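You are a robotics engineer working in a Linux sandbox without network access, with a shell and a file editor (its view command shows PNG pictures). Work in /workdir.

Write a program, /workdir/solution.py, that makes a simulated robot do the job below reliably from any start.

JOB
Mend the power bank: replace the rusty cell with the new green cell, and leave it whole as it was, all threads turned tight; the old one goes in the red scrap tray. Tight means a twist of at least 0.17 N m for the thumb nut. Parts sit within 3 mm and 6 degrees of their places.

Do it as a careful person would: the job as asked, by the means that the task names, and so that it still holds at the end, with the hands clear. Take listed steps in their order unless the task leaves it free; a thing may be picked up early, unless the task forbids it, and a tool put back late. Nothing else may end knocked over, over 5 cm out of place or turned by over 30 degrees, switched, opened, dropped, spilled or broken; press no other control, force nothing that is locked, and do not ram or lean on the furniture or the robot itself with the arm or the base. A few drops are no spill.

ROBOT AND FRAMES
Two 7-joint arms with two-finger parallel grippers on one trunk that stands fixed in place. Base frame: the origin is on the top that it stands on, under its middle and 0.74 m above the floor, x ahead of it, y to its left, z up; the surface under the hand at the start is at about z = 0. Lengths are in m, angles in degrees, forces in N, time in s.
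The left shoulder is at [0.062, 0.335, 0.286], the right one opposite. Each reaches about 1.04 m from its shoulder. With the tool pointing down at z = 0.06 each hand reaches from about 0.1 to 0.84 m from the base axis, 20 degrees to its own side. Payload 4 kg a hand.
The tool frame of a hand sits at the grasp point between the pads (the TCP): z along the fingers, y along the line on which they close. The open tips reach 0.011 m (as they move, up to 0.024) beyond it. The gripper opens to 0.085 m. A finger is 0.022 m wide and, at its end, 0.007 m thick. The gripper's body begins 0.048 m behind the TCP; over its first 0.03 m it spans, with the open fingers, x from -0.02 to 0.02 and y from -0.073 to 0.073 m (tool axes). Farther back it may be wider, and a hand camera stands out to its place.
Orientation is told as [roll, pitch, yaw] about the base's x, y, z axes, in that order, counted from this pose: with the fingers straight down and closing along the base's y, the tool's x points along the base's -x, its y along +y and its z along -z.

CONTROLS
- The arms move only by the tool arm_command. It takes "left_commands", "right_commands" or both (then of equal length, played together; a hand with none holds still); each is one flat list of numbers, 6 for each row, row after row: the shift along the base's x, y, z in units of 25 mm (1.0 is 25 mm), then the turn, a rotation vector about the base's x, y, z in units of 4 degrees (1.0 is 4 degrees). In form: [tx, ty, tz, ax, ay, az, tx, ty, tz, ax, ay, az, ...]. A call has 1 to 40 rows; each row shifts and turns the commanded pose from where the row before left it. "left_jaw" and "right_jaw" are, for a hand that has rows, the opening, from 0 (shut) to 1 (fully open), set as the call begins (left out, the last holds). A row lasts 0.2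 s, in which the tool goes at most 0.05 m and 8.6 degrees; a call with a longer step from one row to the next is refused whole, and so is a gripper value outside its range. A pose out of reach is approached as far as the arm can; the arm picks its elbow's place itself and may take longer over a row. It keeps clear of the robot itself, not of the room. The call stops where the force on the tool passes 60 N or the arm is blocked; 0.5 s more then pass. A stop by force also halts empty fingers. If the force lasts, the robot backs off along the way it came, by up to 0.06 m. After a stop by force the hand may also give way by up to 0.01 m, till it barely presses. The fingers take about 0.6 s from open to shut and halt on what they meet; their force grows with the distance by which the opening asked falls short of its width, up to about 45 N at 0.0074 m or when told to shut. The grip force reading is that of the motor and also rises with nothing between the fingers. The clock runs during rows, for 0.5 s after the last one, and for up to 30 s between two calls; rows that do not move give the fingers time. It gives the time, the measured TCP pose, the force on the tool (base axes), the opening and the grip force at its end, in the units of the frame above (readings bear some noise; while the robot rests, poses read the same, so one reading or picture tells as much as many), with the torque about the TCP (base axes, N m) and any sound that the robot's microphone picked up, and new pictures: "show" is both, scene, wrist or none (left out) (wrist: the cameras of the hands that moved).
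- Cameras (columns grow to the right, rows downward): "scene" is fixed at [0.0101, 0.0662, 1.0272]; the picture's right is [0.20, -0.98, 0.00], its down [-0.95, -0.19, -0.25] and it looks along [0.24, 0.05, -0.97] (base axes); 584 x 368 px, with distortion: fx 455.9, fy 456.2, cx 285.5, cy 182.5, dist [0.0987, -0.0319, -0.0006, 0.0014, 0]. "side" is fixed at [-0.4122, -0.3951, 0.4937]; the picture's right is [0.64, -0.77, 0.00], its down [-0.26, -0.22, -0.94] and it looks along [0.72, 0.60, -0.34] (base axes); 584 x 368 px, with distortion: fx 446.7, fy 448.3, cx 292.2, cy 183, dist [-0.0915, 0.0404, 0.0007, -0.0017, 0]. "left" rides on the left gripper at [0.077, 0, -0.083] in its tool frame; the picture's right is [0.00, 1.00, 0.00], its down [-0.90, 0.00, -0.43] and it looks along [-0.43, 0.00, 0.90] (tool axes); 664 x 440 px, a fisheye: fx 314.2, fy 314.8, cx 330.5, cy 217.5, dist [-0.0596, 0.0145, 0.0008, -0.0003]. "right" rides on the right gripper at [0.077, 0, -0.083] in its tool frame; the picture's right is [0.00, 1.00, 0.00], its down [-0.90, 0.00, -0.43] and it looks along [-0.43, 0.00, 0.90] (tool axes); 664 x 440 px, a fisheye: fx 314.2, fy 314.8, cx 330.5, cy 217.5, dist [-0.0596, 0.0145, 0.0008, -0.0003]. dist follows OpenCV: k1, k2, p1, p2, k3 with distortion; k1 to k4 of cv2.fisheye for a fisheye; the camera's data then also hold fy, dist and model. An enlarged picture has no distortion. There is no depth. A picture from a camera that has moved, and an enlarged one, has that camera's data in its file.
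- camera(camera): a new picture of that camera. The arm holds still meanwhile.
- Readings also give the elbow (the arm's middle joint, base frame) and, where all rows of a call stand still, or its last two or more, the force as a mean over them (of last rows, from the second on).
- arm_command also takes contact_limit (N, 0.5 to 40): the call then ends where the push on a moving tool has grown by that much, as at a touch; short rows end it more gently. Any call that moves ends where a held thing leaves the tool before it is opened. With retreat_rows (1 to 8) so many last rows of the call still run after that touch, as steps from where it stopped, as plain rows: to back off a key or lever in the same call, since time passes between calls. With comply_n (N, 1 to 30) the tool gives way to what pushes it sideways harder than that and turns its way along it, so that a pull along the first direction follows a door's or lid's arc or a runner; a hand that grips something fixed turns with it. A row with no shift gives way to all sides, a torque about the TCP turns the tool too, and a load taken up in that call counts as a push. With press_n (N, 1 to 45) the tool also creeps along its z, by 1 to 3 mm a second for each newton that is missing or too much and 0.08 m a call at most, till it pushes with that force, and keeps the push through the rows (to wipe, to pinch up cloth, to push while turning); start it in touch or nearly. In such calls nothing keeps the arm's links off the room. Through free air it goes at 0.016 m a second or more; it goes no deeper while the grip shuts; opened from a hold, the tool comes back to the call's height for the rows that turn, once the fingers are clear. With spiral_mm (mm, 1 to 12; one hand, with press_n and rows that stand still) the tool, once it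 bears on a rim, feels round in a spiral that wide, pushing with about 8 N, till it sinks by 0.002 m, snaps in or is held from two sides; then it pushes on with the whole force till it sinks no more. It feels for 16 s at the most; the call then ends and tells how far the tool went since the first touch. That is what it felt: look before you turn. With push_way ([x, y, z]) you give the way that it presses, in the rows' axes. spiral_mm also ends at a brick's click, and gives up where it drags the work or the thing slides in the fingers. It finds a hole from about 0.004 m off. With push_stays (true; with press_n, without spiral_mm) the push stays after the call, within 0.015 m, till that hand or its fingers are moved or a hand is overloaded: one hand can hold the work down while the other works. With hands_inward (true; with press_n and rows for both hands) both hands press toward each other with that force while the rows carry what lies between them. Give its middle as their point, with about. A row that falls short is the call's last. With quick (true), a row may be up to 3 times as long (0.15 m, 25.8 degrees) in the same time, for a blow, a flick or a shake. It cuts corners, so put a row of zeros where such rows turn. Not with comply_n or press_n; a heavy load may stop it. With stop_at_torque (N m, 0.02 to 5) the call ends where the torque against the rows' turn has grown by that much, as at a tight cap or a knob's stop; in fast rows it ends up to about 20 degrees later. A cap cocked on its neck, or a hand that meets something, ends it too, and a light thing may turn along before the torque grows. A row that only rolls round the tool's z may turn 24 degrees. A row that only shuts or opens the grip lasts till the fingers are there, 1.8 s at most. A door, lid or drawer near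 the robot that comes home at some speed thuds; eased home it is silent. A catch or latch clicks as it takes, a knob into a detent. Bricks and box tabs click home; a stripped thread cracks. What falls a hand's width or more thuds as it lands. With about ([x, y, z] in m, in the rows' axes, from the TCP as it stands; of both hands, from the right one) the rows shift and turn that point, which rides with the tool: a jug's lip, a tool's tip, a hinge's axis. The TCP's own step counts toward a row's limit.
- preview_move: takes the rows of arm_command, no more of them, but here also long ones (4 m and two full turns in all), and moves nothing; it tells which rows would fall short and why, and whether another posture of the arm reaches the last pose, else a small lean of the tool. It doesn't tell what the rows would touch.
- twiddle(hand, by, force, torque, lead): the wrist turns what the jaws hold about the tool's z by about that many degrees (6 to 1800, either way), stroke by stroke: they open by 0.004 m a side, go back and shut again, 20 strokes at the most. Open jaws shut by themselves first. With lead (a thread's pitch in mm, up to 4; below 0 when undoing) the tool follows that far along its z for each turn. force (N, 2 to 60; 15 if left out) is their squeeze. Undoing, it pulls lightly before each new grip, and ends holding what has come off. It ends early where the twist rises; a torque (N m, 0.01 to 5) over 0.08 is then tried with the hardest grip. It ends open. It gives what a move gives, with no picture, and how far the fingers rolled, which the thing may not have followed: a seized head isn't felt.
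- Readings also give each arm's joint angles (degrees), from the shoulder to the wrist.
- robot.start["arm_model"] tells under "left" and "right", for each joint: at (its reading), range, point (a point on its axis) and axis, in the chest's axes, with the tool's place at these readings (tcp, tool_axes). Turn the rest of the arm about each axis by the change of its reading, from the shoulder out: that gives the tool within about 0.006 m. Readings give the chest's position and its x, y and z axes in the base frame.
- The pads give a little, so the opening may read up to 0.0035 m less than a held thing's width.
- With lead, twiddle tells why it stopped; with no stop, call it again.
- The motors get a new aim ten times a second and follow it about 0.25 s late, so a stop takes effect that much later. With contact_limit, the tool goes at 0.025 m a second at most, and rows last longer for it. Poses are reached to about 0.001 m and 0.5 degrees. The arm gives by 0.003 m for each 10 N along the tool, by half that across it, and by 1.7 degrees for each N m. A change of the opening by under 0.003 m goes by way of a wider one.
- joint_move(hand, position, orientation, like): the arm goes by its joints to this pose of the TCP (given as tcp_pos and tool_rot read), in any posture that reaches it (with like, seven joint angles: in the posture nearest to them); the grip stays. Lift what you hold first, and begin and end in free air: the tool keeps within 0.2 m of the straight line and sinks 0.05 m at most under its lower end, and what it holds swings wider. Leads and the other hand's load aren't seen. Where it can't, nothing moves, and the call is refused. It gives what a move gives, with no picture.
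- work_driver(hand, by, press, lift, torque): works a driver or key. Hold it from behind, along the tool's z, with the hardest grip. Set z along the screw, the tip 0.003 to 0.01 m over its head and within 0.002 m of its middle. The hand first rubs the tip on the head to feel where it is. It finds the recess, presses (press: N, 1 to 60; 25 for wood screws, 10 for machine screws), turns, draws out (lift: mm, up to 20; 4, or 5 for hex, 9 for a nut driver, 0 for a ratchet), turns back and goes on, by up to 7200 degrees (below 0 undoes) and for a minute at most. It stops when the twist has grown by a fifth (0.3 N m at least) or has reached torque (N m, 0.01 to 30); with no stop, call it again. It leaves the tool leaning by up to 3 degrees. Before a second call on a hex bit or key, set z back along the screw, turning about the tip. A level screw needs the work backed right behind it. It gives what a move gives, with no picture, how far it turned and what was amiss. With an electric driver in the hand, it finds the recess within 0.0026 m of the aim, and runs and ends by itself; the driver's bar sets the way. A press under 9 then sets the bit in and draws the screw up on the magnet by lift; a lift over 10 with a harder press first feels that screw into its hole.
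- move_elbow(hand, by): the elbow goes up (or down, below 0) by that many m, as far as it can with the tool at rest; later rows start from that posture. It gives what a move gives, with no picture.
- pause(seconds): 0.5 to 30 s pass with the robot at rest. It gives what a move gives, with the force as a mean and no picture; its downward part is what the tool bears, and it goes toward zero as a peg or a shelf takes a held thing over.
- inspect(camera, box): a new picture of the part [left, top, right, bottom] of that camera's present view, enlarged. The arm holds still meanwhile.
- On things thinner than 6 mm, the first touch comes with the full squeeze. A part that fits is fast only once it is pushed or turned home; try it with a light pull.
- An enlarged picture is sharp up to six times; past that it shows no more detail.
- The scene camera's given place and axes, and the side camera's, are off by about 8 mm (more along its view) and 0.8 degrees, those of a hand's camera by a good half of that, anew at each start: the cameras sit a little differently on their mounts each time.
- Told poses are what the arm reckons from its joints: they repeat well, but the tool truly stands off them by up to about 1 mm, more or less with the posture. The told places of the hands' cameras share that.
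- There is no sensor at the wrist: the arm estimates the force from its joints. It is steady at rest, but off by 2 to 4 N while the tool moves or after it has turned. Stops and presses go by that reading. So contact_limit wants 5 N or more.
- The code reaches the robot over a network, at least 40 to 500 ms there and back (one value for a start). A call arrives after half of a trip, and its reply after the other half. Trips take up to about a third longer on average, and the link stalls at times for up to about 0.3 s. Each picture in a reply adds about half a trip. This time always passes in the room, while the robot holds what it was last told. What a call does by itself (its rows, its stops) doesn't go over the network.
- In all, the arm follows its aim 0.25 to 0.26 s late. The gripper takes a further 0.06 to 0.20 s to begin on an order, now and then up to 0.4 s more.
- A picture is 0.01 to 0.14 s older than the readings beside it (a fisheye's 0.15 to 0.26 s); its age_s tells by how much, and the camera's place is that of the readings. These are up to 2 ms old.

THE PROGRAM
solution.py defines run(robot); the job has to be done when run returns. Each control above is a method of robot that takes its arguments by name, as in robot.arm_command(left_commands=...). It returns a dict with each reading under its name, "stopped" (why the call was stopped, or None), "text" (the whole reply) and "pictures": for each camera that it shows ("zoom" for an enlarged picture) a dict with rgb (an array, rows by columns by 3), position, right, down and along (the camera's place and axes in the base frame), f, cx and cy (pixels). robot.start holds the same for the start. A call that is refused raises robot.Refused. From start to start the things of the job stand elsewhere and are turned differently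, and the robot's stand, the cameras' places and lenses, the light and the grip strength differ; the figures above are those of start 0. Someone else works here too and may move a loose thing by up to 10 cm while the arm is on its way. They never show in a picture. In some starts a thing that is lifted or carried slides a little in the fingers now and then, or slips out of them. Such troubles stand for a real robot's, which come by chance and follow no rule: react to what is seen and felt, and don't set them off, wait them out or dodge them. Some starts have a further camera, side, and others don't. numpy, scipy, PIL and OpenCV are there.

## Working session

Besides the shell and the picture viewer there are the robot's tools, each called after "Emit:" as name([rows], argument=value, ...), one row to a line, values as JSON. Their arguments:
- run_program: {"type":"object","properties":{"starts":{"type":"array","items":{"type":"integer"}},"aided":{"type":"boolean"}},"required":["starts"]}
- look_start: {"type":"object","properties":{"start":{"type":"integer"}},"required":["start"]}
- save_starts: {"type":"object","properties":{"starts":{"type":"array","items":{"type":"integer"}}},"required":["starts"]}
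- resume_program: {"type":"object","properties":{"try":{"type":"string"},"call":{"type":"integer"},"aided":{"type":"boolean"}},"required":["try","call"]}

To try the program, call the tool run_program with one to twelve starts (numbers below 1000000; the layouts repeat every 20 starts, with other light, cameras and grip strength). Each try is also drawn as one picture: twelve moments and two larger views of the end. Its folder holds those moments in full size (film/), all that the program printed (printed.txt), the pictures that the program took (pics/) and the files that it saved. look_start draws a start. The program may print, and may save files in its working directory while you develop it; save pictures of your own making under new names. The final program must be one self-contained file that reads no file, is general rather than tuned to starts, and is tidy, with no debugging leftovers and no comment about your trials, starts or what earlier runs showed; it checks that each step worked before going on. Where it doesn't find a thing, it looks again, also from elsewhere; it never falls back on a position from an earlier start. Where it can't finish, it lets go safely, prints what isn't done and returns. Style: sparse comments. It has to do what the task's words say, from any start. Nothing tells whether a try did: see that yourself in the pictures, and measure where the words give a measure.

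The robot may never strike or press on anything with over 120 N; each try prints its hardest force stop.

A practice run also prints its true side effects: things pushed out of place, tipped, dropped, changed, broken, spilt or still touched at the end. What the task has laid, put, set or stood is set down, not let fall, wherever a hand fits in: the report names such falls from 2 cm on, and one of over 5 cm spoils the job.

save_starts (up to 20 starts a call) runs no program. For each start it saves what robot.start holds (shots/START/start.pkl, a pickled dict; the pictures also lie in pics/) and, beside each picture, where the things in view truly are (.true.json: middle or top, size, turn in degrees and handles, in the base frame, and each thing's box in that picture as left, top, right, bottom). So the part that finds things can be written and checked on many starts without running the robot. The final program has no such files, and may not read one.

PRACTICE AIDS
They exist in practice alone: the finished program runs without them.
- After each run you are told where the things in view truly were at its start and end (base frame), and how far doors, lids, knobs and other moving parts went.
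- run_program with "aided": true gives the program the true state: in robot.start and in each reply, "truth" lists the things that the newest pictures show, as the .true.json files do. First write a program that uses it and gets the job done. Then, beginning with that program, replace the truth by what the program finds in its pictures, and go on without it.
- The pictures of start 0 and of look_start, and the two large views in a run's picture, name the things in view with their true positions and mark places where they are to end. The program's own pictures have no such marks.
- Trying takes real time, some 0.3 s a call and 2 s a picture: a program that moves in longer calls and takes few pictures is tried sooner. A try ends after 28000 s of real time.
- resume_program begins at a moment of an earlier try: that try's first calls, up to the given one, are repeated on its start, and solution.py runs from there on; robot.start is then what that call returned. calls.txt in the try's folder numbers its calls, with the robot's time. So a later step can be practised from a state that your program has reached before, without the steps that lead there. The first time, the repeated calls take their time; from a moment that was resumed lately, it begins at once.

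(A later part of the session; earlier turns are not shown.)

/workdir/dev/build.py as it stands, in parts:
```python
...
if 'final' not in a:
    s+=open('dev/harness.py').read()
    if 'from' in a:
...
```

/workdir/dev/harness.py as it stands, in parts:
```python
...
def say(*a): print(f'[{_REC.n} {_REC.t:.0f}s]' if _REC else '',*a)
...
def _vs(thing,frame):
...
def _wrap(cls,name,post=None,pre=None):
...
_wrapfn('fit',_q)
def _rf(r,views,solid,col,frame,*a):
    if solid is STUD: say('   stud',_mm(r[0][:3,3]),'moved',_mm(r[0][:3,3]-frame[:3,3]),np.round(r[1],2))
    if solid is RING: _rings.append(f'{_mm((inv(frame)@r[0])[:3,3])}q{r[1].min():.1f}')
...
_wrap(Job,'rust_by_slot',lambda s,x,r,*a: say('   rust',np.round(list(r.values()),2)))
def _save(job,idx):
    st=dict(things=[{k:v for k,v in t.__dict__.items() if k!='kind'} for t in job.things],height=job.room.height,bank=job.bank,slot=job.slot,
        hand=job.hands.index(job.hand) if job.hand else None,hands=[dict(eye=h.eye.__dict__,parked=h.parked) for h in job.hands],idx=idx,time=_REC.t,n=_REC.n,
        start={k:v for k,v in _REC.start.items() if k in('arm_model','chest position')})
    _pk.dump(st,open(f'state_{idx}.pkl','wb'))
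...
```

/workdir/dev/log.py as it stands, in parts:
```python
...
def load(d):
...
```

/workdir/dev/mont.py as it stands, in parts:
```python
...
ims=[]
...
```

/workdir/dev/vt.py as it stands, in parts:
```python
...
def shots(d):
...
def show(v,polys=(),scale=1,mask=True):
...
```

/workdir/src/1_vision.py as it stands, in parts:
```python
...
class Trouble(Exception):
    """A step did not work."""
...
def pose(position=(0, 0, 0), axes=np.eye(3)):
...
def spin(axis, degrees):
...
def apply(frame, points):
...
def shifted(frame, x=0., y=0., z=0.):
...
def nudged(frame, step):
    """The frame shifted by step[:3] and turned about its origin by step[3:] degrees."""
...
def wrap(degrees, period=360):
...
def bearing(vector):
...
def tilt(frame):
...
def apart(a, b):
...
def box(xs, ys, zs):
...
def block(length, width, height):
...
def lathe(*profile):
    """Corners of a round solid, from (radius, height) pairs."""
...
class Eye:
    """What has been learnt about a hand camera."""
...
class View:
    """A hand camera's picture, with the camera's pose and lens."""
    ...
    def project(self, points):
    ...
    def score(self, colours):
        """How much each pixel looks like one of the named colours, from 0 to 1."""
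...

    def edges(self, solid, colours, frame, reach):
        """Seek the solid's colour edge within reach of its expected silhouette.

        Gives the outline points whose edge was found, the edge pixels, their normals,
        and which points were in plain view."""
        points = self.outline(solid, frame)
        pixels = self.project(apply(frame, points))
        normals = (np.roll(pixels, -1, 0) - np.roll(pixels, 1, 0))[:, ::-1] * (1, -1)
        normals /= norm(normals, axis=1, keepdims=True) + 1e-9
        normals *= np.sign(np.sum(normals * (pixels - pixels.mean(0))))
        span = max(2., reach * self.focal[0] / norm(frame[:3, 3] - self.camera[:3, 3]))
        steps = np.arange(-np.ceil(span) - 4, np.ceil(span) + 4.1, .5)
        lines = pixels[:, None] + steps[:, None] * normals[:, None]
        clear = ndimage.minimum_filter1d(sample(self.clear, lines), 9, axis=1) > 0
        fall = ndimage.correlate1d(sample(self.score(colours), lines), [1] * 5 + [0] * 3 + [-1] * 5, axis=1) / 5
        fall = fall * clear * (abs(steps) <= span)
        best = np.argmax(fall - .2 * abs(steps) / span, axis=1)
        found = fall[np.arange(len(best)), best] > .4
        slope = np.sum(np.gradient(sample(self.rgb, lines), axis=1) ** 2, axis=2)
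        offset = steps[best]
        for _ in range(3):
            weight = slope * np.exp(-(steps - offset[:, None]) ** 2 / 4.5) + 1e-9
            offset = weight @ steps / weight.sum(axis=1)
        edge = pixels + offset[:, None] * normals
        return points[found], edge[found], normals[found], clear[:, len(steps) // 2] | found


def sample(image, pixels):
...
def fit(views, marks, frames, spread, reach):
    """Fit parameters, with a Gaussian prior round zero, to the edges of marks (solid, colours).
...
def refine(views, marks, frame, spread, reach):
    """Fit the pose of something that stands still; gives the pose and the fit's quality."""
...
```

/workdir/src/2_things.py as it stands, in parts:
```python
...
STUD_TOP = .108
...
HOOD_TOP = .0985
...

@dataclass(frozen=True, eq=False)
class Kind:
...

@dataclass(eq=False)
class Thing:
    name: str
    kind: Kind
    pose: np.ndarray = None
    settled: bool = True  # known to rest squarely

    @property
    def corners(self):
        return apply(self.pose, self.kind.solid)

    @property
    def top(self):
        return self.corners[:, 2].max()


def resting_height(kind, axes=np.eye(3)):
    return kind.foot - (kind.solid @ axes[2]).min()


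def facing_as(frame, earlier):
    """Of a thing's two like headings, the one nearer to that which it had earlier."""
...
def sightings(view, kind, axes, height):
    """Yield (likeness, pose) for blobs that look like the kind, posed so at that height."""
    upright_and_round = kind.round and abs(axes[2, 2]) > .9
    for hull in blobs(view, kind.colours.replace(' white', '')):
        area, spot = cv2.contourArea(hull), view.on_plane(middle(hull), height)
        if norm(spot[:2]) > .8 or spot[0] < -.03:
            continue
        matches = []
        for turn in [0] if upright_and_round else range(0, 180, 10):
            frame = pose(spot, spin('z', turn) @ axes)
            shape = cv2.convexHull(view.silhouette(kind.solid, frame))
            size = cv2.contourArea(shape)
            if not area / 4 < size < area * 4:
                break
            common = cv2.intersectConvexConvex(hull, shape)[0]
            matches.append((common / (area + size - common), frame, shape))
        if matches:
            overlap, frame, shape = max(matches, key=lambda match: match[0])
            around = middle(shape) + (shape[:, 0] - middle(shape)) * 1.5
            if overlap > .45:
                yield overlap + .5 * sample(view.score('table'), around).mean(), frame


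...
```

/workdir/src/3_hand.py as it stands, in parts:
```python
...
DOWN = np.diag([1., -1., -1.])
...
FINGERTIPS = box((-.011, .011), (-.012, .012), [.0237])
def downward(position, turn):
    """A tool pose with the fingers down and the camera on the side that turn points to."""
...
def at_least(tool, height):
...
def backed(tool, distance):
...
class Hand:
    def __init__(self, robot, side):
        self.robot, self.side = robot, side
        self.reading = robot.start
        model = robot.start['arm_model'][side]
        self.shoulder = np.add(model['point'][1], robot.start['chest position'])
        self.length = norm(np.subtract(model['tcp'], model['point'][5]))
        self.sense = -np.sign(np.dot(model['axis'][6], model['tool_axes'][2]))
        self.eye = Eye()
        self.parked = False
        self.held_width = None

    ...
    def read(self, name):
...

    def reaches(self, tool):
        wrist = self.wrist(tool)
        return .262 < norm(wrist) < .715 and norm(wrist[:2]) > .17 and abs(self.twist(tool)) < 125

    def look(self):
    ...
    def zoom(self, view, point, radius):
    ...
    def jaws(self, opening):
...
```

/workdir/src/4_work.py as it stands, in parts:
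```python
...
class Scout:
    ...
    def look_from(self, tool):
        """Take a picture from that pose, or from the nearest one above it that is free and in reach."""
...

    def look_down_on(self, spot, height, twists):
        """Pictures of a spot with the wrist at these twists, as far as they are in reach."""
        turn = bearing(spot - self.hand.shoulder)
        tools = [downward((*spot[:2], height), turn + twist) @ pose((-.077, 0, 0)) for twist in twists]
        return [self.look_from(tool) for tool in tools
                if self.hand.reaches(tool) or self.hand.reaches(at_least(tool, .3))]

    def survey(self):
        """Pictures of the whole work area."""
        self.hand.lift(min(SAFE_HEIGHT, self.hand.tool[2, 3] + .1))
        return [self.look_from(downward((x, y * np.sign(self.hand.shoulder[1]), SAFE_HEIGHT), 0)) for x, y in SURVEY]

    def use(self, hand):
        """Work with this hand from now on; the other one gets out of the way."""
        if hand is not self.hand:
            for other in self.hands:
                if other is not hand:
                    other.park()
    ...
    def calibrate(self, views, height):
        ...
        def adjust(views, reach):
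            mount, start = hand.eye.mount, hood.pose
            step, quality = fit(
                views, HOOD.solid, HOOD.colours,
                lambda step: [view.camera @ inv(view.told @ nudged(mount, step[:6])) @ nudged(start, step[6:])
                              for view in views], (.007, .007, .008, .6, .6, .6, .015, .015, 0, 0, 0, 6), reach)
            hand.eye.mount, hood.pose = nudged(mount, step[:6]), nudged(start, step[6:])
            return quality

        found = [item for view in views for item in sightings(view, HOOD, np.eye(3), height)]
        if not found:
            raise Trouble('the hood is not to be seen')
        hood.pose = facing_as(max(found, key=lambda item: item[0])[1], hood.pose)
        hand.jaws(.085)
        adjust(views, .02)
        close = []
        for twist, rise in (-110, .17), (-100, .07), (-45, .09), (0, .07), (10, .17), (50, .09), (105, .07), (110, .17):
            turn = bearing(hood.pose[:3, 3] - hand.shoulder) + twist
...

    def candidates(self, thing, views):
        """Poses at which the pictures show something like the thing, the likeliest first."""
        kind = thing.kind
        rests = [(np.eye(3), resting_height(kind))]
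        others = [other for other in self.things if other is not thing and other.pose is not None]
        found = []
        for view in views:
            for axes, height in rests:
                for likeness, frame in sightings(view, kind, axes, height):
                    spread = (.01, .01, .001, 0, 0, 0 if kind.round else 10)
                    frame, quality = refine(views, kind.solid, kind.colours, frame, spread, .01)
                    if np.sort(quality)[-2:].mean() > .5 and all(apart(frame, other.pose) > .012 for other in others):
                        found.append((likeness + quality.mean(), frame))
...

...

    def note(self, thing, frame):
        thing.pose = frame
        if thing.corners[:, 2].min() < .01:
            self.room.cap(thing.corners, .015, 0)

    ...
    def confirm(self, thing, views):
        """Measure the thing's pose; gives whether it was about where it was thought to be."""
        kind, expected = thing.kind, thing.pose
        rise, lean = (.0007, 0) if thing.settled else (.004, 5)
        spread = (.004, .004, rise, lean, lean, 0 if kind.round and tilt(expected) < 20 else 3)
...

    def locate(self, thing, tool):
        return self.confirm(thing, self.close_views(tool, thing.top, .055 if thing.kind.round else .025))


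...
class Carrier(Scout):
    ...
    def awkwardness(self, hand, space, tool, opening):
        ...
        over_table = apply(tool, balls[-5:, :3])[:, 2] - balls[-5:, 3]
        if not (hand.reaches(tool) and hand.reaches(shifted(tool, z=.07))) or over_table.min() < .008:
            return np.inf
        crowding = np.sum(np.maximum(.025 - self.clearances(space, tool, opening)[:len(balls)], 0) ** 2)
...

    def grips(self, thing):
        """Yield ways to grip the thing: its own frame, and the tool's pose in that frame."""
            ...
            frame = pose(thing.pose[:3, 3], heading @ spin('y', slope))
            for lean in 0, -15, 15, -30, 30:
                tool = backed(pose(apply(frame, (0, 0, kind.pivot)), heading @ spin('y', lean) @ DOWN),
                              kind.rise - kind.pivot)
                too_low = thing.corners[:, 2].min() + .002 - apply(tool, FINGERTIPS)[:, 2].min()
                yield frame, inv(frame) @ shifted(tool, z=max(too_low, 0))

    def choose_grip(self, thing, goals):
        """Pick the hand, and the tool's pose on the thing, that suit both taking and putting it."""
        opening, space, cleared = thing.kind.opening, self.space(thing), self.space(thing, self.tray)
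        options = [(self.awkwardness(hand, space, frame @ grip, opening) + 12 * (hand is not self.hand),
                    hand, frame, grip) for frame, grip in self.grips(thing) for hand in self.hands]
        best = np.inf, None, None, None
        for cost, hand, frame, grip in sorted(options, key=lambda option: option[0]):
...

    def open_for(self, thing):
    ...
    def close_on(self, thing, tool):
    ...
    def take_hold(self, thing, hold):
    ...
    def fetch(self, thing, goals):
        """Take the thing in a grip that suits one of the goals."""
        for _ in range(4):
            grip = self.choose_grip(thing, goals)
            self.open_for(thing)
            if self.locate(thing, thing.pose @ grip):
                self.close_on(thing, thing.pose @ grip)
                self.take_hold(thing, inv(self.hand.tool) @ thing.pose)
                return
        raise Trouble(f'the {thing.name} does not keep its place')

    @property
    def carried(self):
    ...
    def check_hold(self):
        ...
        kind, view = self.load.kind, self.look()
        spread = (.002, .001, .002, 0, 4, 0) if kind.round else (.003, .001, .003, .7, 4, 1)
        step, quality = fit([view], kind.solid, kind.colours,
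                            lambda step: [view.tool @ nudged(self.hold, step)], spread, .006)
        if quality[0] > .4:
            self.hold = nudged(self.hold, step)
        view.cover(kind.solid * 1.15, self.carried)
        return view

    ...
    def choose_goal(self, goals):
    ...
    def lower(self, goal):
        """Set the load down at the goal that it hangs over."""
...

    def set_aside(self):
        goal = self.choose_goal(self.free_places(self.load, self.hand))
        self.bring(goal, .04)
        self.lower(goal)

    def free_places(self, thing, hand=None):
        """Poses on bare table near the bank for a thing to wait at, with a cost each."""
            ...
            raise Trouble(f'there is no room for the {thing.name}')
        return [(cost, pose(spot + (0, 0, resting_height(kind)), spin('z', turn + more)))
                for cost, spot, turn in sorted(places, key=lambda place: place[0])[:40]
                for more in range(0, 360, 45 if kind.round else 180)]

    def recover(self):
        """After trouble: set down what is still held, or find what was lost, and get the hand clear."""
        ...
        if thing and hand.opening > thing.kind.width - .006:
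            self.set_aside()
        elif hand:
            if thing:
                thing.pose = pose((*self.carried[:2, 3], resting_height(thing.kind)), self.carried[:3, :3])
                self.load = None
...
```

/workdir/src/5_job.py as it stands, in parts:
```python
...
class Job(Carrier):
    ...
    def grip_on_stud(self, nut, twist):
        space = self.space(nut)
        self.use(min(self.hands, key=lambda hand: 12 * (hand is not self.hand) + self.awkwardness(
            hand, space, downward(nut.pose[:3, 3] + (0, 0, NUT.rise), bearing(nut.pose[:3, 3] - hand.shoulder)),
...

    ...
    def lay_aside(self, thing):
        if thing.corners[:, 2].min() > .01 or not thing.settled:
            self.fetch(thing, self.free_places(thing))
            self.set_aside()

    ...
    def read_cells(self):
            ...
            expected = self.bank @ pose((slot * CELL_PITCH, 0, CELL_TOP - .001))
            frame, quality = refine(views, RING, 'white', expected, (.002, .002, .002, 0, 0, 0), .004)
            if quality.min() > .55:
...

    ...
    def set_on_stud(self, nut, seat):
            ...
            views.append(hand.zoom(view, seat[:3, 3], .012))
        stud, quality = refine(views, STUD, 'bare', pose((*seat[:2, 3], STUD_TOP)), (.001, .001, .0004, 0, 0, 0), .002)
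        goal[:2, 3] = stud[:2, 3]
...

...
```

```bash
cd /workdir && python3 - <<'EOF'
def sub(p,pairs):
    s=open(p).read()
    for a,b in pairs:
        assert s.count(a)==1,(p,a,s.count(a))
        s=s.replace(a,b)
    open(p,'w').write(s)
s=open('src/2_things.py').read()
i=s.index("@dataclass(frozen=True"); j=s.index("@dataclass(eq=False)")
s=s[:i]+'''UPRIGHT, LYING = np.eye(3), spin('y', 90)
FLIPPED = pose(axes=spin('x', 180))


@dataclass(frozen=True, eq=False)
class Kind:
    solid: np.ndarray
    colours: str
    seat: float = 0.      # height of its middle in the bank
    rise: float = 0.      # height of the TCP over its middle when gripped
    width: float = 0.
    opening: float = 0.
    round: bool = False
    foot: float = 0.      # how far it reaches below its solid
    pivot: float = 0.     # height over its middle of the point that a leaning hand aims at

    @property
    def marks(self):
        return [(self.solid, self.colours)]


HOOD = Kind(block(.16, .044, .0465), 'yellow', .07525, .022, .044, .062)
BOARD = Kind(block(.148, .028, .002), 'blue', .083, .026, .016, .03, foot=.001)
NUT = Kind(lathe((.0124, -.0065), (.0124, .0055), (.0114, .0065)), 'black', .105, .0195, .0245, .04, True)
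CELL = Kind(lathe((.0092, -.0325), (.0092, .0305), (.0085, .0315)), 'green white', .0485, .034, .018, .036, True,
            pivot=.021)
RUSTY = replace(CELL, colours='green rust')
TRAY = Kind(block(.119, .089, .024), 'red')
RING = lathe((.0079, 0))
HELD_CELL = [(lathe((.0091, -.0325), (.0091, -.005)), 'green'), (RING + (0, 0, .0315), 'grey')]
STUD = lathe((.0025, HOOD_TOP - STUD_TOP), (.0025, -.002), (.0015, 0))


'''+s[j:]
open('src/2_things.py','w').write(s)
sub('src/2_things.py',[("""    @property
    def top(self):
        return self.corners[:, 2].max()
""","""    @property
    def top(self):
        return self.corners[:, 2].max()

    @property
    def bottom(self):
        return self.corners[:, 2].min()
"""),("def resting_height(kind, axes=np.eye(3)):","def resting_height(kind, axes=UPRIGHT):"),
("""            if overlap > .45:
                yield overlap + .5 * sample(view.score('table'), around).mean(), frame
""","""            setting = sample(view.score('table'), around).mean()
            if overlap > .45 and (setting > .3 or height > .04):
                yield overlap + setting / 2, frame
""")])
sub('src/3_hand.py',[("""        self.length = norm(np.subtract(model['tcp'], model['point'][5]))
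""","""        self.upper_arm, self.forearm, self.length = norm(np.diff([*model['point'][1::2], model['tcp']], axis=0), axis=1)
"""),("""    def reaches(self, tool):
        wrist = self.wrist(tool)
        return .262 < norm(wrist) < .715 and norm(wrist[:2]) > .17 and abs(self.twist(tool)) < 125
""","""    def bend(self, tool):
        \"\"\"About the angle between forearm and fingers at that pose, with the elbow up.\"\"\"
        wrist = self.wrist(tool)
        cosine = (self.forearm ** 2 + wrist @ wrist - self.upper_arm ** 2) / (2 * self.forearm * norm(wrist))
        slope = np.arcsin(wrist[2] / norm(wrist)) - np.arccos(np.clip(cosine, -1, 1))
        forearm = spin('z', bearing(wrist)) @ (np.cos(slope), 0, np.sin(slope))
        return np.degrees(np.arccos(np.clip(forearm @ tool[:3, 2], -1, 1)))

    def reaches(self, tool):
        wrist = self.wrist(tool)
        return (.262 < norm(wrist) < .715 and norm(wrist[:2]) > .17
                and abs(self.twist(tool)) < 125 and self.bend(tool) < 110)
""")])
s=open('src/4_work.py').read()
s=s.replace("kind.solid, kind.colours, frame","kind.marks, frame").replace("views, HOOD.solid, HOOD.colours,","views, HOOD.marks,").replace("sightings(view, HOOD, np.eye(3), height)","sightings(view, HOOD, UPRIGHT, height)").replace("thing.corners[:, 2].min()","thing.bottom")
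i=s.index("    def candidates(self"); j=s.index("    def note(self")
s=s[:i]+'''    def measure(self, thing, views, frame, reach):
        """Fit the thing near that pose; gives its pose, whether it rests squarely, and the fit's quality."""
        kind = thing.kind
        turn = 0 if kind.round and abs(frame[2, 2]) > .9 else 6
        square, fair = refine(views, kind.marks, frame, (reach, reach, .0007, 0, 0, turn), reach)
        if fair.mean() < .7:
            askew, better = refine(views, kind.marks, frame, (reach, reach, .006, 7, 7, turn), reach)
            if better.mean() > fair.mean() + .2:
                return askew, False, better
        return square, True, fair

    def candidates(self, thing, views):
        """Yield (merit, pose, whether it rests squarely) for what looks like the thing in the pictures."""
        kind = thing.kind
        others = [other.pose[:3, 3] for other in self.things if other is not thing and other.pose is not None]
        for view in views:
            for axes in (UPRIGHT, LYING) if kind.round else (UPRIGHT,):
                for likeness, frame in sightings(view, kind, axes, resting_height(kind, axes)):
                    frame, square, quality = self.measure(thing, views, frame, .01)
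                    quality = np.sort(quality)[-2:].mean()
                    if quality > .5 and all(norm(frame[:3, 3] - other) > .01 for other in others):
                        far = 0 if thing.pose is None else apart(frame, thing.pose)
                        yield likeness + 2 * quality - 2 * far, frame, square

    def search(self, thing, views=()):
        """Find a thing that is not where it was thought to be."""
        def nearby():
            return [] if thing.pose is None else self.look_round(thing.pose[:3, 3], .2, .06)

        for take_pictures in (lambda: views), nearby, self.survey:
            if found := list(self.candidates(thing, take_pictures())):
                _, frame, thing.settled = max(found, key=lambda item: item[0])
                self.note(thing, facing_as(frame, thing.pose))
                return
        raise Trouble(f'the {thing.name} is not to be seen')

'''+s[j:]
i=s.index("    def look_down_on("); j=s.index("    def survey(")
s=s[:i]+'''    def look_down_on(self, spot, height, twists):
        """A picture from right over a spot, with the first of the wrist's twists that is in reach, or none."""
        for twist in twists:
            tool = downward((*spot[:2], height), bearing(spot - self.hand.shoulder) + twist) @ pose((-.077, 0, 0))
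            if self.hand.reaches(tool) or self.hand.reaches(at_least(tool, .3)):
                return [self.look_from(tool)]
        return []

    def look_round(self, spot, height, radius):
        """Pictures of a spot from several sides."""
        views = []
        for twist in -110, 0, 110:
            aside = spin('z', bearing(spot - self.hand.shoulder) + twist) @ (radius, 0, 0)
            views += self.look_down_on(spot + aside, height, (twist, twist / 2, 100, -100))
        return views

'''+s[j:]
i=s.index("        kind, expected = thing.kind, thing.pose\n        rise, lean"); j=s.index("    def locate(")
s=s[:i]+'''        expected = thing.pose
        frame, square, quality = self.measure(thing, views, expected, .006)
        if quality.min() < .3 or quality.mean() < .45:
            self.search(thing, views)
            return False
        thing.settled &= square
        self.note(thing, frame)
        return apart(frame, expected) < .01

'''+s[j:]
open('src/4_work.py','w').write(s)
sub('src/4_work.py',[("""        if not (hand.reaches(tool) and hand.reaches(shifted(tool, z=.07))) or over_table.min() < .008:
""","""        if over_table.min() < .008 or not (hand.reaches(tool) and hand.reaches(backed(tool, .07))):
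"""),
("""            for lean in 0, -15, 15, -30, 30:
""","""            for lean in 0, -15, 15, -30, 30, -45, 45:
"""),
("""                yield frame, inv(frame) @ shifted(tool, z=max(too_low, 0))
""","""                grip = inv(frame) @ shifted(tool, z=max(too_low, 0))
                too_low = .002 - resting_height(kind) - apply(grip, FINGERTIPS)[:, 2].min()
                yield frame, shifted(grip, z=max(too_low, 0) * (abs(slope) < 120))
"""),
("""        for _ in range(4):
            grip = self.choose_grip(thing, goals)
            self.open_for(thing)
            if self.locate(thing, thing.pose @ grip):
                self.close_on(thing, thing.pose @ grip)
                self.take_hold(thing, inv(self.hand.tool) @ thing.pose)
                return
        raise Trouble(f'the {thing.name} does not keep its place')
""","""        for _ in range(7):
            toppled = tilt(thing.pose) > 45 and thing is not self.rusty
            axes = LYING if tilt(thing.pose) > 135 else UPRIGHT
            grip = self.choose_grip(thing, self.free_places(thing, axes=axes) if toppled else goals)
            self.open_for(thing)
            if self.locate(thing, thing.pose @ grip):
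                self.close_on(thing, thing.pose @ grip)
                self.take_hold(thing, inv(self.hand.tool) @ thing.pose)
                if not toppled:
                    return
                self.set_aside(axes)
        raise Trouble(f'the {thing.name} does not stay put')
"""),
("""        \"\"\"Take the thing in a grip that suits one of the goals.\"\"\"""","""        \"\"\"Take the thing in a grip that suits one of the goals; a toppled one is first stood up by quarter turns.\"\"\""""),
("""        spread = (.002, .001, .002, 0, 4, 0) if kind.round else (.003, .001, .003, .7, 4, 1)
        step, quality = fit([view], kind.solid, kind.colours,
                            lambda step: [view.tool @ nudged(self.hold, step)], spread, .006)
        if quality[0] > .4:
            self.hold = nudged(self.hold, step)
""","""        close = self.hand.zoom(view, self.carried[:3, 3], 1.2 * norm(kind.solid, axis=1).max()) if kind.round else view
        marks = HELD_CELL if kind in (CELL, RUSTY) else kind.marks
        spread = np.array((.002, .0005, .003, 0, 4, 0) if kind.round else (.003, .001, .003, .7, 4, 1))
        (step, still), (slide, slid) = [
            fit([close], marks, lambda step: [view.tool @ nudged(self.hold, step)], spread * share, .008 * share)
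            for share in (.15, 1)]
        if max(still, slid) > .3:
            self.hold = nudged(self.hold, slide if slid > still + .08 else step)
"""),
("""    def set_aside(self):
        goal = self.choose_goal(self.free_places(self.load, self.hand))
""","""    def set_aside(self, axes=UPRIGHT):
        goal = self.choose_goal(self.free_places(self.load, self.hand, axes))
"""),
("    def free_places(self, thing, hand=None):","    def free_places(self, thing, hand=None, axes=UPRIGHT):"),
("""        return [(cost, pose(spot + (0, 0, resting_height(kind)), spin('z', turn + more)))
                for cost, spot, turn in sorted(places, key=lambda place: place[0])[:40]
                for more in range(0, 360, 45 if kind.round else 180)]
""","""        return [(cost, pose(spot + (0, 0, resting_height(kind, axes)), spin('z', turn + more) @ axes))
                for cost, spot, turn in sorted(places, key=lambda place: place[0])[:40]
                for more in range(0, 360, 45 if kind.round else 180)]
"""),
("""            self.set_aside()
        elif hand:""","""            self.set_aside(LYING if thing.kind.round and tilt(self.carried) > 60 else UPRIGHT)
        elif hand:"""),
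("pose((*self.carried[:2, 3], resting_height(thing.kind)), self.carried[:3, :3])","pose((*self.carried[:2, 3], resting_height(thing.kind)), spin('z', bearing(self.carried[:, 0])))"),
])
s=open('src/5_job.py').read()
s=s.replace("thing.corners[:, 2].min()","thing.bottom").replace("refine(views, RING, 'white', ","refine(views, [(RING, 'white')], ").replace("refine(views, STUD, 'bare', ","refine(views, [(STUD, 'bare')], ")
open('src/5_job.py','w').write(s)
sub('dev/harness.py',[("def _rf(r,views,solid,col,frame,*a):\n","def _rf(r,views,marks,frame,*a):\n    solid=marks[0][0]\n")])
EOF
cat > dev/exp/top.py <<'EOF'
def _EXPERIMENT(job,steps):
    def go():
        hand=job.hand; nut=job.nuts[1]
        job.cell.pose=pose((.38,.02,.032)); nut.pose=pose((.3,.14,.0065))
        hand.jaws(.085)
        for thing in job.cell,nut:
            job.search(thing)
            for s in 1,-1:
                v=job.look_down_on(thing.pose[:3,3]+s*.08*thing.pose[:3,2],.105,sorted(range(-120,121,30),key=lambda t:abs(wrap(bearing(thing.pose[:3,3]-hand.shoulder)+t-bearing(s*thing.pose[:3,2])))))
                hand.zoom(v[0],thing.pose[:3,3],.04 if thing is job.cell else .02)
        # tumble the nut both ways to see its faces
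        for thing in nut,job.cell:
          for flip in 0,1:
            if flip: thing.pose=thing.pose@FLIPPED
            job.fetch(thing,job.free_places(thing)); job.lower(thing.pose)
            v=job.look_down_on(thing.pose[:3,3],.12,(0,60,-60)); hand.zoom(v[0],thing.pose[:3,3],.025)
            say('after',_vs(thing,thing.pose))
            if thing is job.cell: break
    return [('exp',go)]
TRIES=1
EOF
dev/build.py from=runs/016_start3:7 exp=dev/exp/top.py; tail -2 runs/016_start3/calls.txt
```

```text
resume runs/016_start3 n 230 t 479.7 ['229 479.7 s arm_command', '230 479.8 s camera']
1417 lines
369 680.5 s camera
370 681.8 s arm_command
```

Emit:
resume_program(try="016_start3", call=370, aided=true)

```text
start 3: the program ran to its end; ended at 771 s after 46 calls; force stops 0; side effects: none; picture: runs/018_start3/film.png
truly, at the start (base frame, m): green cell middle [0.353, 0.054, 0.033], turned -60.0 degrees; yellow hood middle [0.228, 0.06, 0.075], turned -90.0 degrees; thumb nut middle [0.228, 0.128, 0.105], turned -90.0 degrees; thumb nut middle [0.228, -0.008, 0.105], turned -90.0 degrees; scrap top [0.318, -0.19, 0.004], turned -90.0 degrees; leaflet middle [0.587, 0.03, 0.133], turned -93.0 degrees; ring binder middle [0.588, -0.49, 0.159], turned -90.0 degrees; red scrap tray middle [0.318, -0.19, 0.012], turned -90.0 degrees; power bank middle [0.212, 0.06, 0.056], turned -90.0 degrees; magnifying glass middle [0.618, 0.48, 0.009], turned -65.0 degrees
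truly, at the end (base frame, m): green cell middle [0.229, 0.105, 0.049], turned -90.0 degrees; green cell middle [0.229, 0.082, 0.049], turned -90.0 degrees; green cell middle [0.378, 0.043, 0.009], turned -105.0 degrees; green cell middle [0.229, 0.037, 0.049], turned -90.0 degrees; green cell middle [0.229, 0.014, 0.049], turned -90.0 degrees; blue contact board middle [0.381, 0.191, 0.006], turned -120.0 degrees; yellow hood middle [0.099, 0.17, 0.023], turned -120.0 degrees; thumb nut middle [0.319, -0.05, 0.007], turned 160.0 degrees; thumb nut middle [0.292, 0.143, 0.012], turned -45.0 degrees; rusty cell middle [0.319, -0.191, 0.037], turned -120.0 degrees; scrap top [0.318, -0.19, 0.004], turned -90.0 degrees; power bank middle [0.213, 0.059, 0.056], turned -90.0 degrees
Trying to exp: the pictures of the hood do not agree
Not done: exp
```

```bash
cd /workdir && cut -c1-170 runs/018_start3/out.txt; python3 dev/mont.py /tmp/m.png 4 370 $(ls runs/018_start3/pics/*zoom.png)
```

```text
[237 696s]    search new cell [377.8  43.4   9. ] -44 tilt 90 err [-0.2  0.4 -0. ] yaw 0.0 Ttilt 90
[249 716s]    search second thumb nut [292.8 142.3  12.2] 55 tilt 90 err [ 0.8 -0.7  0.2] yaw 0.0 Ttilt 85
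Trying to exp: the pictures of the hood do not agree
Not done: exp
[274 768s] !! TROUBLE; recover
[276 771s] end; real 95
```

View /tmp/m.png

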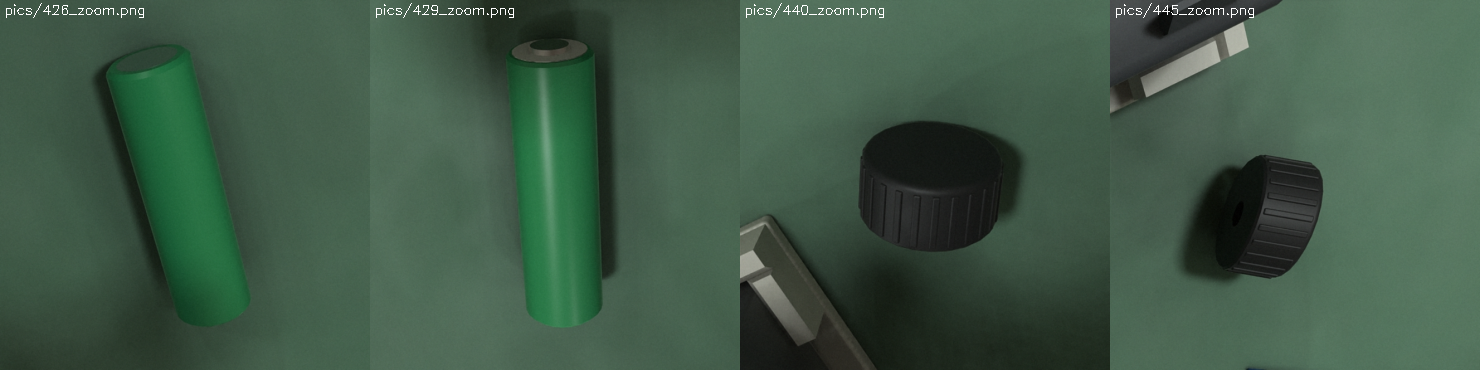

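```bash
cd /workdir && cat > dev/sub.py <<'EOF'
def sub(p,pairs):
    s=open(p).read()
    for a,b in pairs:
        assert s.count(a)==1,(p,a,s.count(a))
        s=s.replace(a,b)
    open(p,'w').write(s)
def between(p,a,b,new):
    s=open(p).read()
    assert s.count(a)==1,(p,a,s.count(a))
    i=s.index(a); j=s.index(b,i+1) if b else len(s)
    open(p,'w').write(s[:i]+new+s[j:])
EOF
python3 - <<'EOF'
import sys; sys.path.insert(0,'dev')
from sub import *
sub('src/1_vision.py',[("""    def edges(self, solid""",'''    def contrast(self, face):
        """How much the middle of a round face differs from the ring round it."""
        inner, outer = [np.log(sample(self.rgb, self.project(apply(face, lathe((radius, 0))))) + 3)
                        for radius in (.0014, .0063)]
        return np.percentile(norm(inner - np.median(outer, axis=0), axis=1), 65)

    def edges(self, solid''')])
sub('src/4_work.py',[("""                self.note(thing, facing_as(frame, thing.pose))
                return
        raise Trouble(f'the {thing.name} is not to be seen')
""",'''                self.note(thing, facing_as(frame, thing.pose))
                if thing.kind is NUT or thing.kind is CELL and tilt(frame) > 45:
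                    self.tell_ends(thing)
                return
        raise Trouble(f'the {thing.name} is not to be seen')

    def tell_ends(self, thing):
        """See which way round a thing lies: a cell's top has a button, a nut's underside a hole."""
        kind, marked = thing.kind, 0
        for side in 1, -1:
            outward = side * thing.pose[:3, 2]
            turn = bearing(outward) - bearing(thing.pose[:3, 3] - self.hand.shoulder)
            twists = sorted(range(-120, 121, 30), key=lambda twist: abs(wrap(twist - turn)))
            if outward[2] < -.5:
                continue
            for view in self.look_down_on(thing.pose[:3, 3] + .1 * outward, thing.top + .08, twists):
                close = self.hand.zoom(view, thing.pose[:3, 3], kind.size * 1.3)
                frame, *_ = self.measure(thing, [close], thing.pose, .003)
                marked += side * (close.contrast(frame @ pose((0, 0, side * kind.solid[:, 2].max()))) - .4)
        if (marked > 0) == (kind is NUT):
            thing.pose = thing.pose @ FLIPPED
'''),
("1.2 * norm(kind.solid, axis=1).max())","1.2 * kind.size)"),
("""        options = [(self.awkwardness(hand, space, frame @ grip, opening) + 12 * (hand is not self.hand),
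                    hand, frame, grip) for frame, grip in self.grips(thing) for hand in self.hands]
""","""        options = [(self.awkwardness(hand, space, frame @ grip, opening) + self.changeover(hand), hand, frame, grip)
                   for frame, grip in self.grips(thing) for hand in self.hands]
"""),
("""    def grips(self, thing):""","""    def changeover(self, hand):
        return 0 if hand is self.hand else 8 if hand.eye.calibrated else 45

    def grips(self, thing):"""),
("""            axes = LYING if tilt(thing.pose) > 135 else UPRIGHT
            grip = self.choose_grip(thing, self.free_places(thing, axes=axes) if toppled else goals)
""","""            grip = self.choose_grip(thing, self.waiting_places(thing) if toppled else goals)
"""),
("                self.set_aside(axes)\n","                self.set_aside()\n"),
("""    def set_aside(self, axes=UPRIGHT):
        goal = self.choose_goal(self.free_places(self.load, self.hand, axes))
""","""    def set_aside(self):
        goal = self.choose_goal(self.waiting_places(self.load))
"""),
("self.set_aside(LYING if thing.kind.round and tilt(self.carried) > 60 else UPRIGHT)","self.set_aside()"),
])
between('src/4_work.py',"    def free_places(","    def recover(",'''    def waiting_places(self, thing):
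        """Poses on bare table near the bank for a thing to wait at, with a cost each."""
        kind, space = thing.kind, self.space(thing)
        grid = np.stack(np.meshgrid(np.arange(.08, .6, .02), np.arange(-.45, .46, .02), [0]), -1).reshape(-1, 3)
        cramped = sum(np.maximum(abs(norm((grid - hand.shoulder)[:, :2], axis=1) - .46) - .15, 0) for hand in self.hands)
        length, width, _ = kind.solid.max(0)
        footprint = box(np.linspace(-length, length, 9), np.linspace(-width, width, 3), [0])
        spots = []
        for turn in [0] if kind.round else range(0, 180, 30):
            room = space(grid[:, None] + footprint @ spin('z', turn).T).min(axis=1)
            cost = 5 * norm(grid - self.bank[:3, 3], axis=1) + 10 * cramped + 3000 * np.maximum(.06 - room, 0) ** 2
            spots += [(cost[i], grid[i], turn) for i in np.argsort(cost)[:40] if room[i] > .02]
        spots = [(cost, spot, spin('z', turn + more)) for cost, spot, turn in sorted(spots, key=lambda spot: spot[0])[:40]
                 for more in range(0, 360, 30 if kind.round else 180)]
        if not spots:
            raise Trouble(f'there is no room for the {thing.name}')
        places = [(cost, pose(spot + (0, 0, resting_height(kind)), turned)) for cost, spot, turned in spots]
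        if kind.round and tilt(thing.pose) > 45:
            # A half-way rest on its side is good only if the hand can stand the thing up from there.
            slanting = pose((0, 0, kind.pivot), spin('y', -60)) @ pose((0, 0, .02), DOWN)
            for cost, spot, turned in spots:
                frame = pose(spot + (0, 0, resting_height(kind, LYING)), turned @ LYING)
                places.append((cost + 25 + self.awkwardness(self.hand, space, frame @ slanting, kind.opening), frame))
        return places

''')
sub('src/2_things.py',[("""    @property
    def marks(self):""","""    @property
    def size(self):
        return norm(self.solid, axis=1).max()

    @property
    def marks(self):""")])
sub('src/5_job.py',[("self.free_places(thing))","self.waiting_places(thing))"),("12 * (hand is not self.hand) + ","self.changeover(hand) + ")])
sub('dev/harness.py',[("def _save(","_wrap(View,'contrast',lambda s,x,r,*a: say('   contrast',round(r,2)))\n_wrap(Scout,'tell_ends',lambda s,x,r,t: say('   axis',np.round(t.pose[:3,2],2)))\ndef _save(")])
EOF
cat > dev/exp/top.py <<'EOF'
def _EXPERIMENT(job,steps):
    def go():
        hand=job.hand; nut=job.nuts[1]
        job.cell.pose=pose((.38,.02,.032)); nut.pose=pose((.3,.14,.0065))
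        hand.jaws(.085)
        for thing in job.cell,nut:
            job.search(thing)
        for thing in job.cell,nut:
          for flip in 0,1:
            if flip: thing.pose=thing.pose@FLIPPED
            job.fetch(thing,job.waiting_places(thing)); job.lower(thing.pose)
            job.search(thing)
            if thing is job.cell: break
    return [('exp',go)]
TRIES=1
EOF
dev/build.py from=runs/016_start3:7 exp=dev/exp/top.py
```

```text
resume runs/016_start3 n 230 t 479.7 ['229 479.7 s arm_command', '230 479.8 s camera']
1450 lines
```

Emit:
resume_program(try="016_start3", call=370, aided=true)

```text
start 3: the program ran to its end; ended at 1043 s after 212 calls; force stops 0; side effects: none; picture: runs/019_start3/film.png
truly, at the start (base frame, m): green cell middle [0.353, 0.054, 0.033], turned -60.0 degrees; yellow hood middle [0.228, 0.06, 0.075], turned -90.0 degrees; thumb nut middle [0.228, 0.128, 0.105], turned -90.0 degrees; thumb nut middle [0.228, -0.008, 0.105], turned -90.0 degrees; scrap top [0.318, -0.19, 0.004], turned -90.0 degrees; leaflet middle [0.587, 0.03, 0.133], turned -93.0 degrees; ring binder middle [0.588, -0.49, 0.159], turned -90.0 degrees; red scrap tray middle [0.318, -0.19, 0.012], turned -90.0 degrees; power bank middle [0.212, 0.06, 0.056], turned -90.0 degrees; magnifying glass middle [0.618, 0.48, 0.009], turned -65.0 degrees
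truly, at the end (base frame, m): green cell middle [0.229, 0.105, 0.049], turned -90.0 degrees; green cell middle [0.229, 0.082, 0.049], turned -90.0 degrees; green cell middle [0.339, 0.029, 0.033], turned 118.0 degrees; green cell middle [0.229, 0.037, 0.049], turned -90.0 degrees; green cell middle [0.229, 0.014, 0.049], turned -90.0 degrees; blue contact board middle [0.381, 0.191, 0.006], turned -120.0 degrees; yellow hood middle [0.099, 0.17, 0.023], turned -120.0 degrees; thumb nut middle [0.319, -0.05, 0.007], turned 160.0 degrees; thumb nut middle [0.2, -0.109, 0.012], turned -162.0 degrees; rusty cell middle [0.319, -0.191, 0.037], turned -120.0 degrees; scrap top [0.318, -0.19, 0.004], turned -90.0 degrees; red scrap tray middle [0.318, -0.19, 0.012], turned -90.0 degrees; power bank middle [0.213, 0.059, 0.056], turned -90.0 degrees; leaflet middle [0.587, 0.03, 0.133], turned -93.0 degrees
Trying to exp: the second thumb nut did not come to rest
Not done: exp
```

```bash
cd /workdir && grep -v "align\|touch False" runs/019_start3/out.txt | cut -c1-170
```

```text
[241 699s]    contrast 0.05
[246 708s]    contrast 0.93
[246 708s]    axis [ 0.97 -0.26 -0.  ]
[246 708s]    search new cell [378.   43.3   9. ] -44 tilt 90 err [ 0.   0.3 -0. ] yaw 0.0 Ttilt 90
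[257 729s]    contrast 0.08
[262 736s]    contrast 1.5
[262 736s]    axis [0.57 0.82 0.  ]
[262 736s]    search second thumb nut [292.8 142.3  12.1] 55 tilt 90 err [ 0.8 -0.7  0.1] yaw 0.0 Ttilt 85
[262 736s]    grip new cell right turn -15 lean 15
[270 751s]    locate new cell True [378.8  43.5   8.9] 165.0 tilt 90.0 [0.97 0.86] err [ 0.8  0.5 -0.1] yaw 0.0 Ttilt 90
[279 765s]    hold new cell [-23.5   0.6  13.7] d [-1.9  0.6  0.3  0.  -0.2  0. ] [0.81] w 0.0184 err [-0.3  0.7 -1.4] yaw 0.0 Ttilt 90
[284 771s]    hold new cell [-23.3   0.1  12.5] d [ 0.2 -0.5 -1.2  0.   0.7 -0. ] [0.76] w 0.0184 err [ 0.2 -0.6 -0.5] yaw 0.0 Ttilt 90
[286 776s]      touch True [-0.3  0.6  8.1] z 27.4 F [-0.7, -1.9, 0.2]
[286 776s]    let go new cell [340.   30.    9.2] 60 gap 0.1
[288 779s]    grip new cell right turn 60 lean 30
[295 788s]    locate new cell True [343.7  27.5   8.8] 60.0 tilt 90.0 [0.85 0.68] err [-0.3 -1.5 -0.2] yaw 0.0 Ttilt 90
[302 798s]    hold new cell [-15.    0.   29.7] d [-0.3  0.  -0.6 -0.   0.2  0. ] [0.49] w 0.0184 err [-0.9 -1.4  0.2] yaw 0.0 Ttilt 90
[307 806s]    hold new cell [-14.8  -0.1  29.4] d [ 0.2 -0.1 -0.3  0.  -0.2  0. ] [0.72] w 0.0184 err [ 0.3 -0.1 -1.7] yaw 0.0 Ttilt 0
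[309 811s]      touch True [-0.7  0.1  6.4] z 58.5 F [2.7, -0.5, 0.4]
[309 811s]    let go new cell [340.   30.   32.5] 90 gap -1.6
[311 814s]    grip new cell right turn 60 lean 0
[317 824s]    locate new cell True [340.4  30.   32.9] 59.8 tilt 0.0 [0.64 0.83] err [ 1.4  0.  -0.1] yaw 0.0 Ttilt 0
[325 836s]      touch True [ 0.1 -0.2  7.9] z 67.3 F [-3.4, -0.8, 1.4]
[325 836s]    let go new cell [340.4  30.   32.9] 60 gap -0.1
[333 853s]    search new cell [339.7  29.2  31.9] 0 tilt 0 err [ 0.7  0.2 -1.1] yaw 0.0 Ttilt 0
[333 853s]    grip second thumb nut right turn 55 lean 15
[341 866s]    locate second thumb nut True [292.4 142.6  12.2] 57.4 tilt 90.0 [0.66 0.54] err [ 0.4 -0.4  0.2] yaw 0.0 Ttilt 85
[348 876s]    hold second thumb nut [-7.4  0.  21. ] d [0. 0. 0. 0. 0. 0.] [0.3] w 0.0248 err [-0.2 -0.6  0.4] yaw 0.0 Ttilt 85
[353 884s]    hold second thumb nut [-7.6 -0.1 19.9] d [-0.2 -0.1 -1.1 -0.   0.1  0. ] [0.42] w 0.0248 err [ 1.  -0.1  0.7] yaw 0.0 Ttilt 85
[355 888s]      touch True [ 0.3 -0.2  8.5] z 30.1 F [1.2, -1.0, 1.5]
[355 888s]    let go second thumb nut [400.  -70.   12.4] 90 gap 0.5
[357 892s]    grip second thumb nut right turn 90 lean 30
[364 900s]    locate second thumb nut True [399.9 -69.9  12.7] 89.5 tilt 90.0 [0.96 0.74] err [0.9 0.1 0.7] yaw 0.0 Ttilt 85
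[370 909s]    hold second thumb nut [-5.9  0.  22.9] d [0. 0. 0. 0. 0. 0.] [0.26] w 0.0248 err [ 0.5  0.6 -0. ] yaw 0.0 Ttilt 86
[375 916s]    hold second thumb nut [-7.5  0.1 22.8] d [-1.6  0.1 -0.1  0.   4.7  0. ] [0.5] w 0.0248 err [ 0.7 -0.7 -1.6] yaw 0.0 Ttilt 5
[377 921s]      touch True [0.2 0.6 6.1] z 23.7 F [-0.9, 0.7, 2.0]
[377 921s]    let go second thumb nut [400.  -50.    6.5] 90 gap -1.8
[379 924s]    grip second thumb nut right turn 60 lean 0
[385 933s]    locate second thumb nut True [400.4 -49.1   6.8] 59.8 tilt 0.0 [0.92 0.81] err [ 0.4 -0.1 -0.2] yaw 0.0 Ttilt 0
[390 940s]      touch True [ 0.3 -0.1  7.9] z 26.4 F [-2.0, 1.3, 0.0]
[390 940s]    let go second thumb nut [400.4 -49.1   6.8] 60 gap -0.1
[406 972s]    contrast 0.05
[406 972s]    axis [0. 0. 1.]
[406 972s]    search second thumb nut [400.8 -49.3   6.9] 0 tilt 0 err [ 0.8 -0.3 -0.1] yaw 0.0 Ttilt 0
[406 972s]    grip second thumb nut right turn 270 lean 45
[413 989s]    locate second thumb nut True [400.7 -50.    6.6] 89.8 tilt 180.0 [0.67 0.61] err [ 0.7 -1.  -0.4] yaw 0.0 Ttilt 0
[422 1002s]    hold second thumb nut [-7.9 -0.3 39. ] d [-12.1  -0.3  15.1  -0.   -0.4  -0. ] [0.36] w 0.0248 err [ 1.3 18.1 -2.3] yaw 0.0 Ttilt 0
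[427 1016s]    hold second thumb nut [-1.6 -0.5 30.5] d [ 6.3 -0.1 -8.5 -0.   1.1  0. ] [0.69] w 0.0248 err [ 0.   0.8 -7.9] yaw 0.0 Ttilt 91
Trying to exp: the second thumb nut did not come to rest
Not done: exp
[429 1022s] !! TROUBLE; recover
[432 1025s]    hold second thumb nut [ 0.5 -0.6 27.3] d [ 2.1 -0.1 -3.2 -0.   1.1 -0. ] [0.84] w 0.0248 err [-0.1  0.  -3.5] yaw 0.0 Ttilt 89
[437 1032s]    hold second thumb nut [ 0.8 -0.6 27.7] d [ 0.3 -0.   0.4 -0.  -0.1 -0. ] [0.75] w 0.0248 err [-0.7 -0.2 -4.9] yaw 0.0 Ttilt 88
[439 1037s]      touch True [0.6 0.2 3.5] z 27.6 F [1.1, -1.4, 4.7]
[439 1037s]    let go second thumb nut [ 200.  -110.    12.4] 120 gap -4.5
[442 1043s] end; real 453
```

```bash
cd /workdir && cat > /tmp/a.py <<'EOF'
exec(open('/workdir/dev/vt.py').read())
ims=[]
for run,sr,ns in ('runs/019_start3','runs/016_start3',(422,348,370)),('runs/017_start1','runs/016_start1',(391,)):
  st=pickle.load(open(sr+'/state_7.pkl','rb')); eye=Eye(**st['hands'][0]['eye'])
  S=shots(run)
  for n in ns:
    p,t,w,_=S[n]; v=View(p,eye,t,w)
    im=show(v,[],1,True); r,b,l=v.shades
    for y in range(30,330,45):
        x=332; cv2.putText(im,f'{r[y,x]:.2f} {b[y,x]:.2f} {l[y,x]:.2f}',(x-90,y),0,.7,(255,255,255),2)
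    ims+=[im,cv2.cvtColor((v.score('black')*255).astype(np.uint8),cv2.COLOR_GRAY2BGR)]
grid(ims,4,'/tmp/m.png',1400)
EOF
python3 /tmp/a.py
```

```text
(no output)
```

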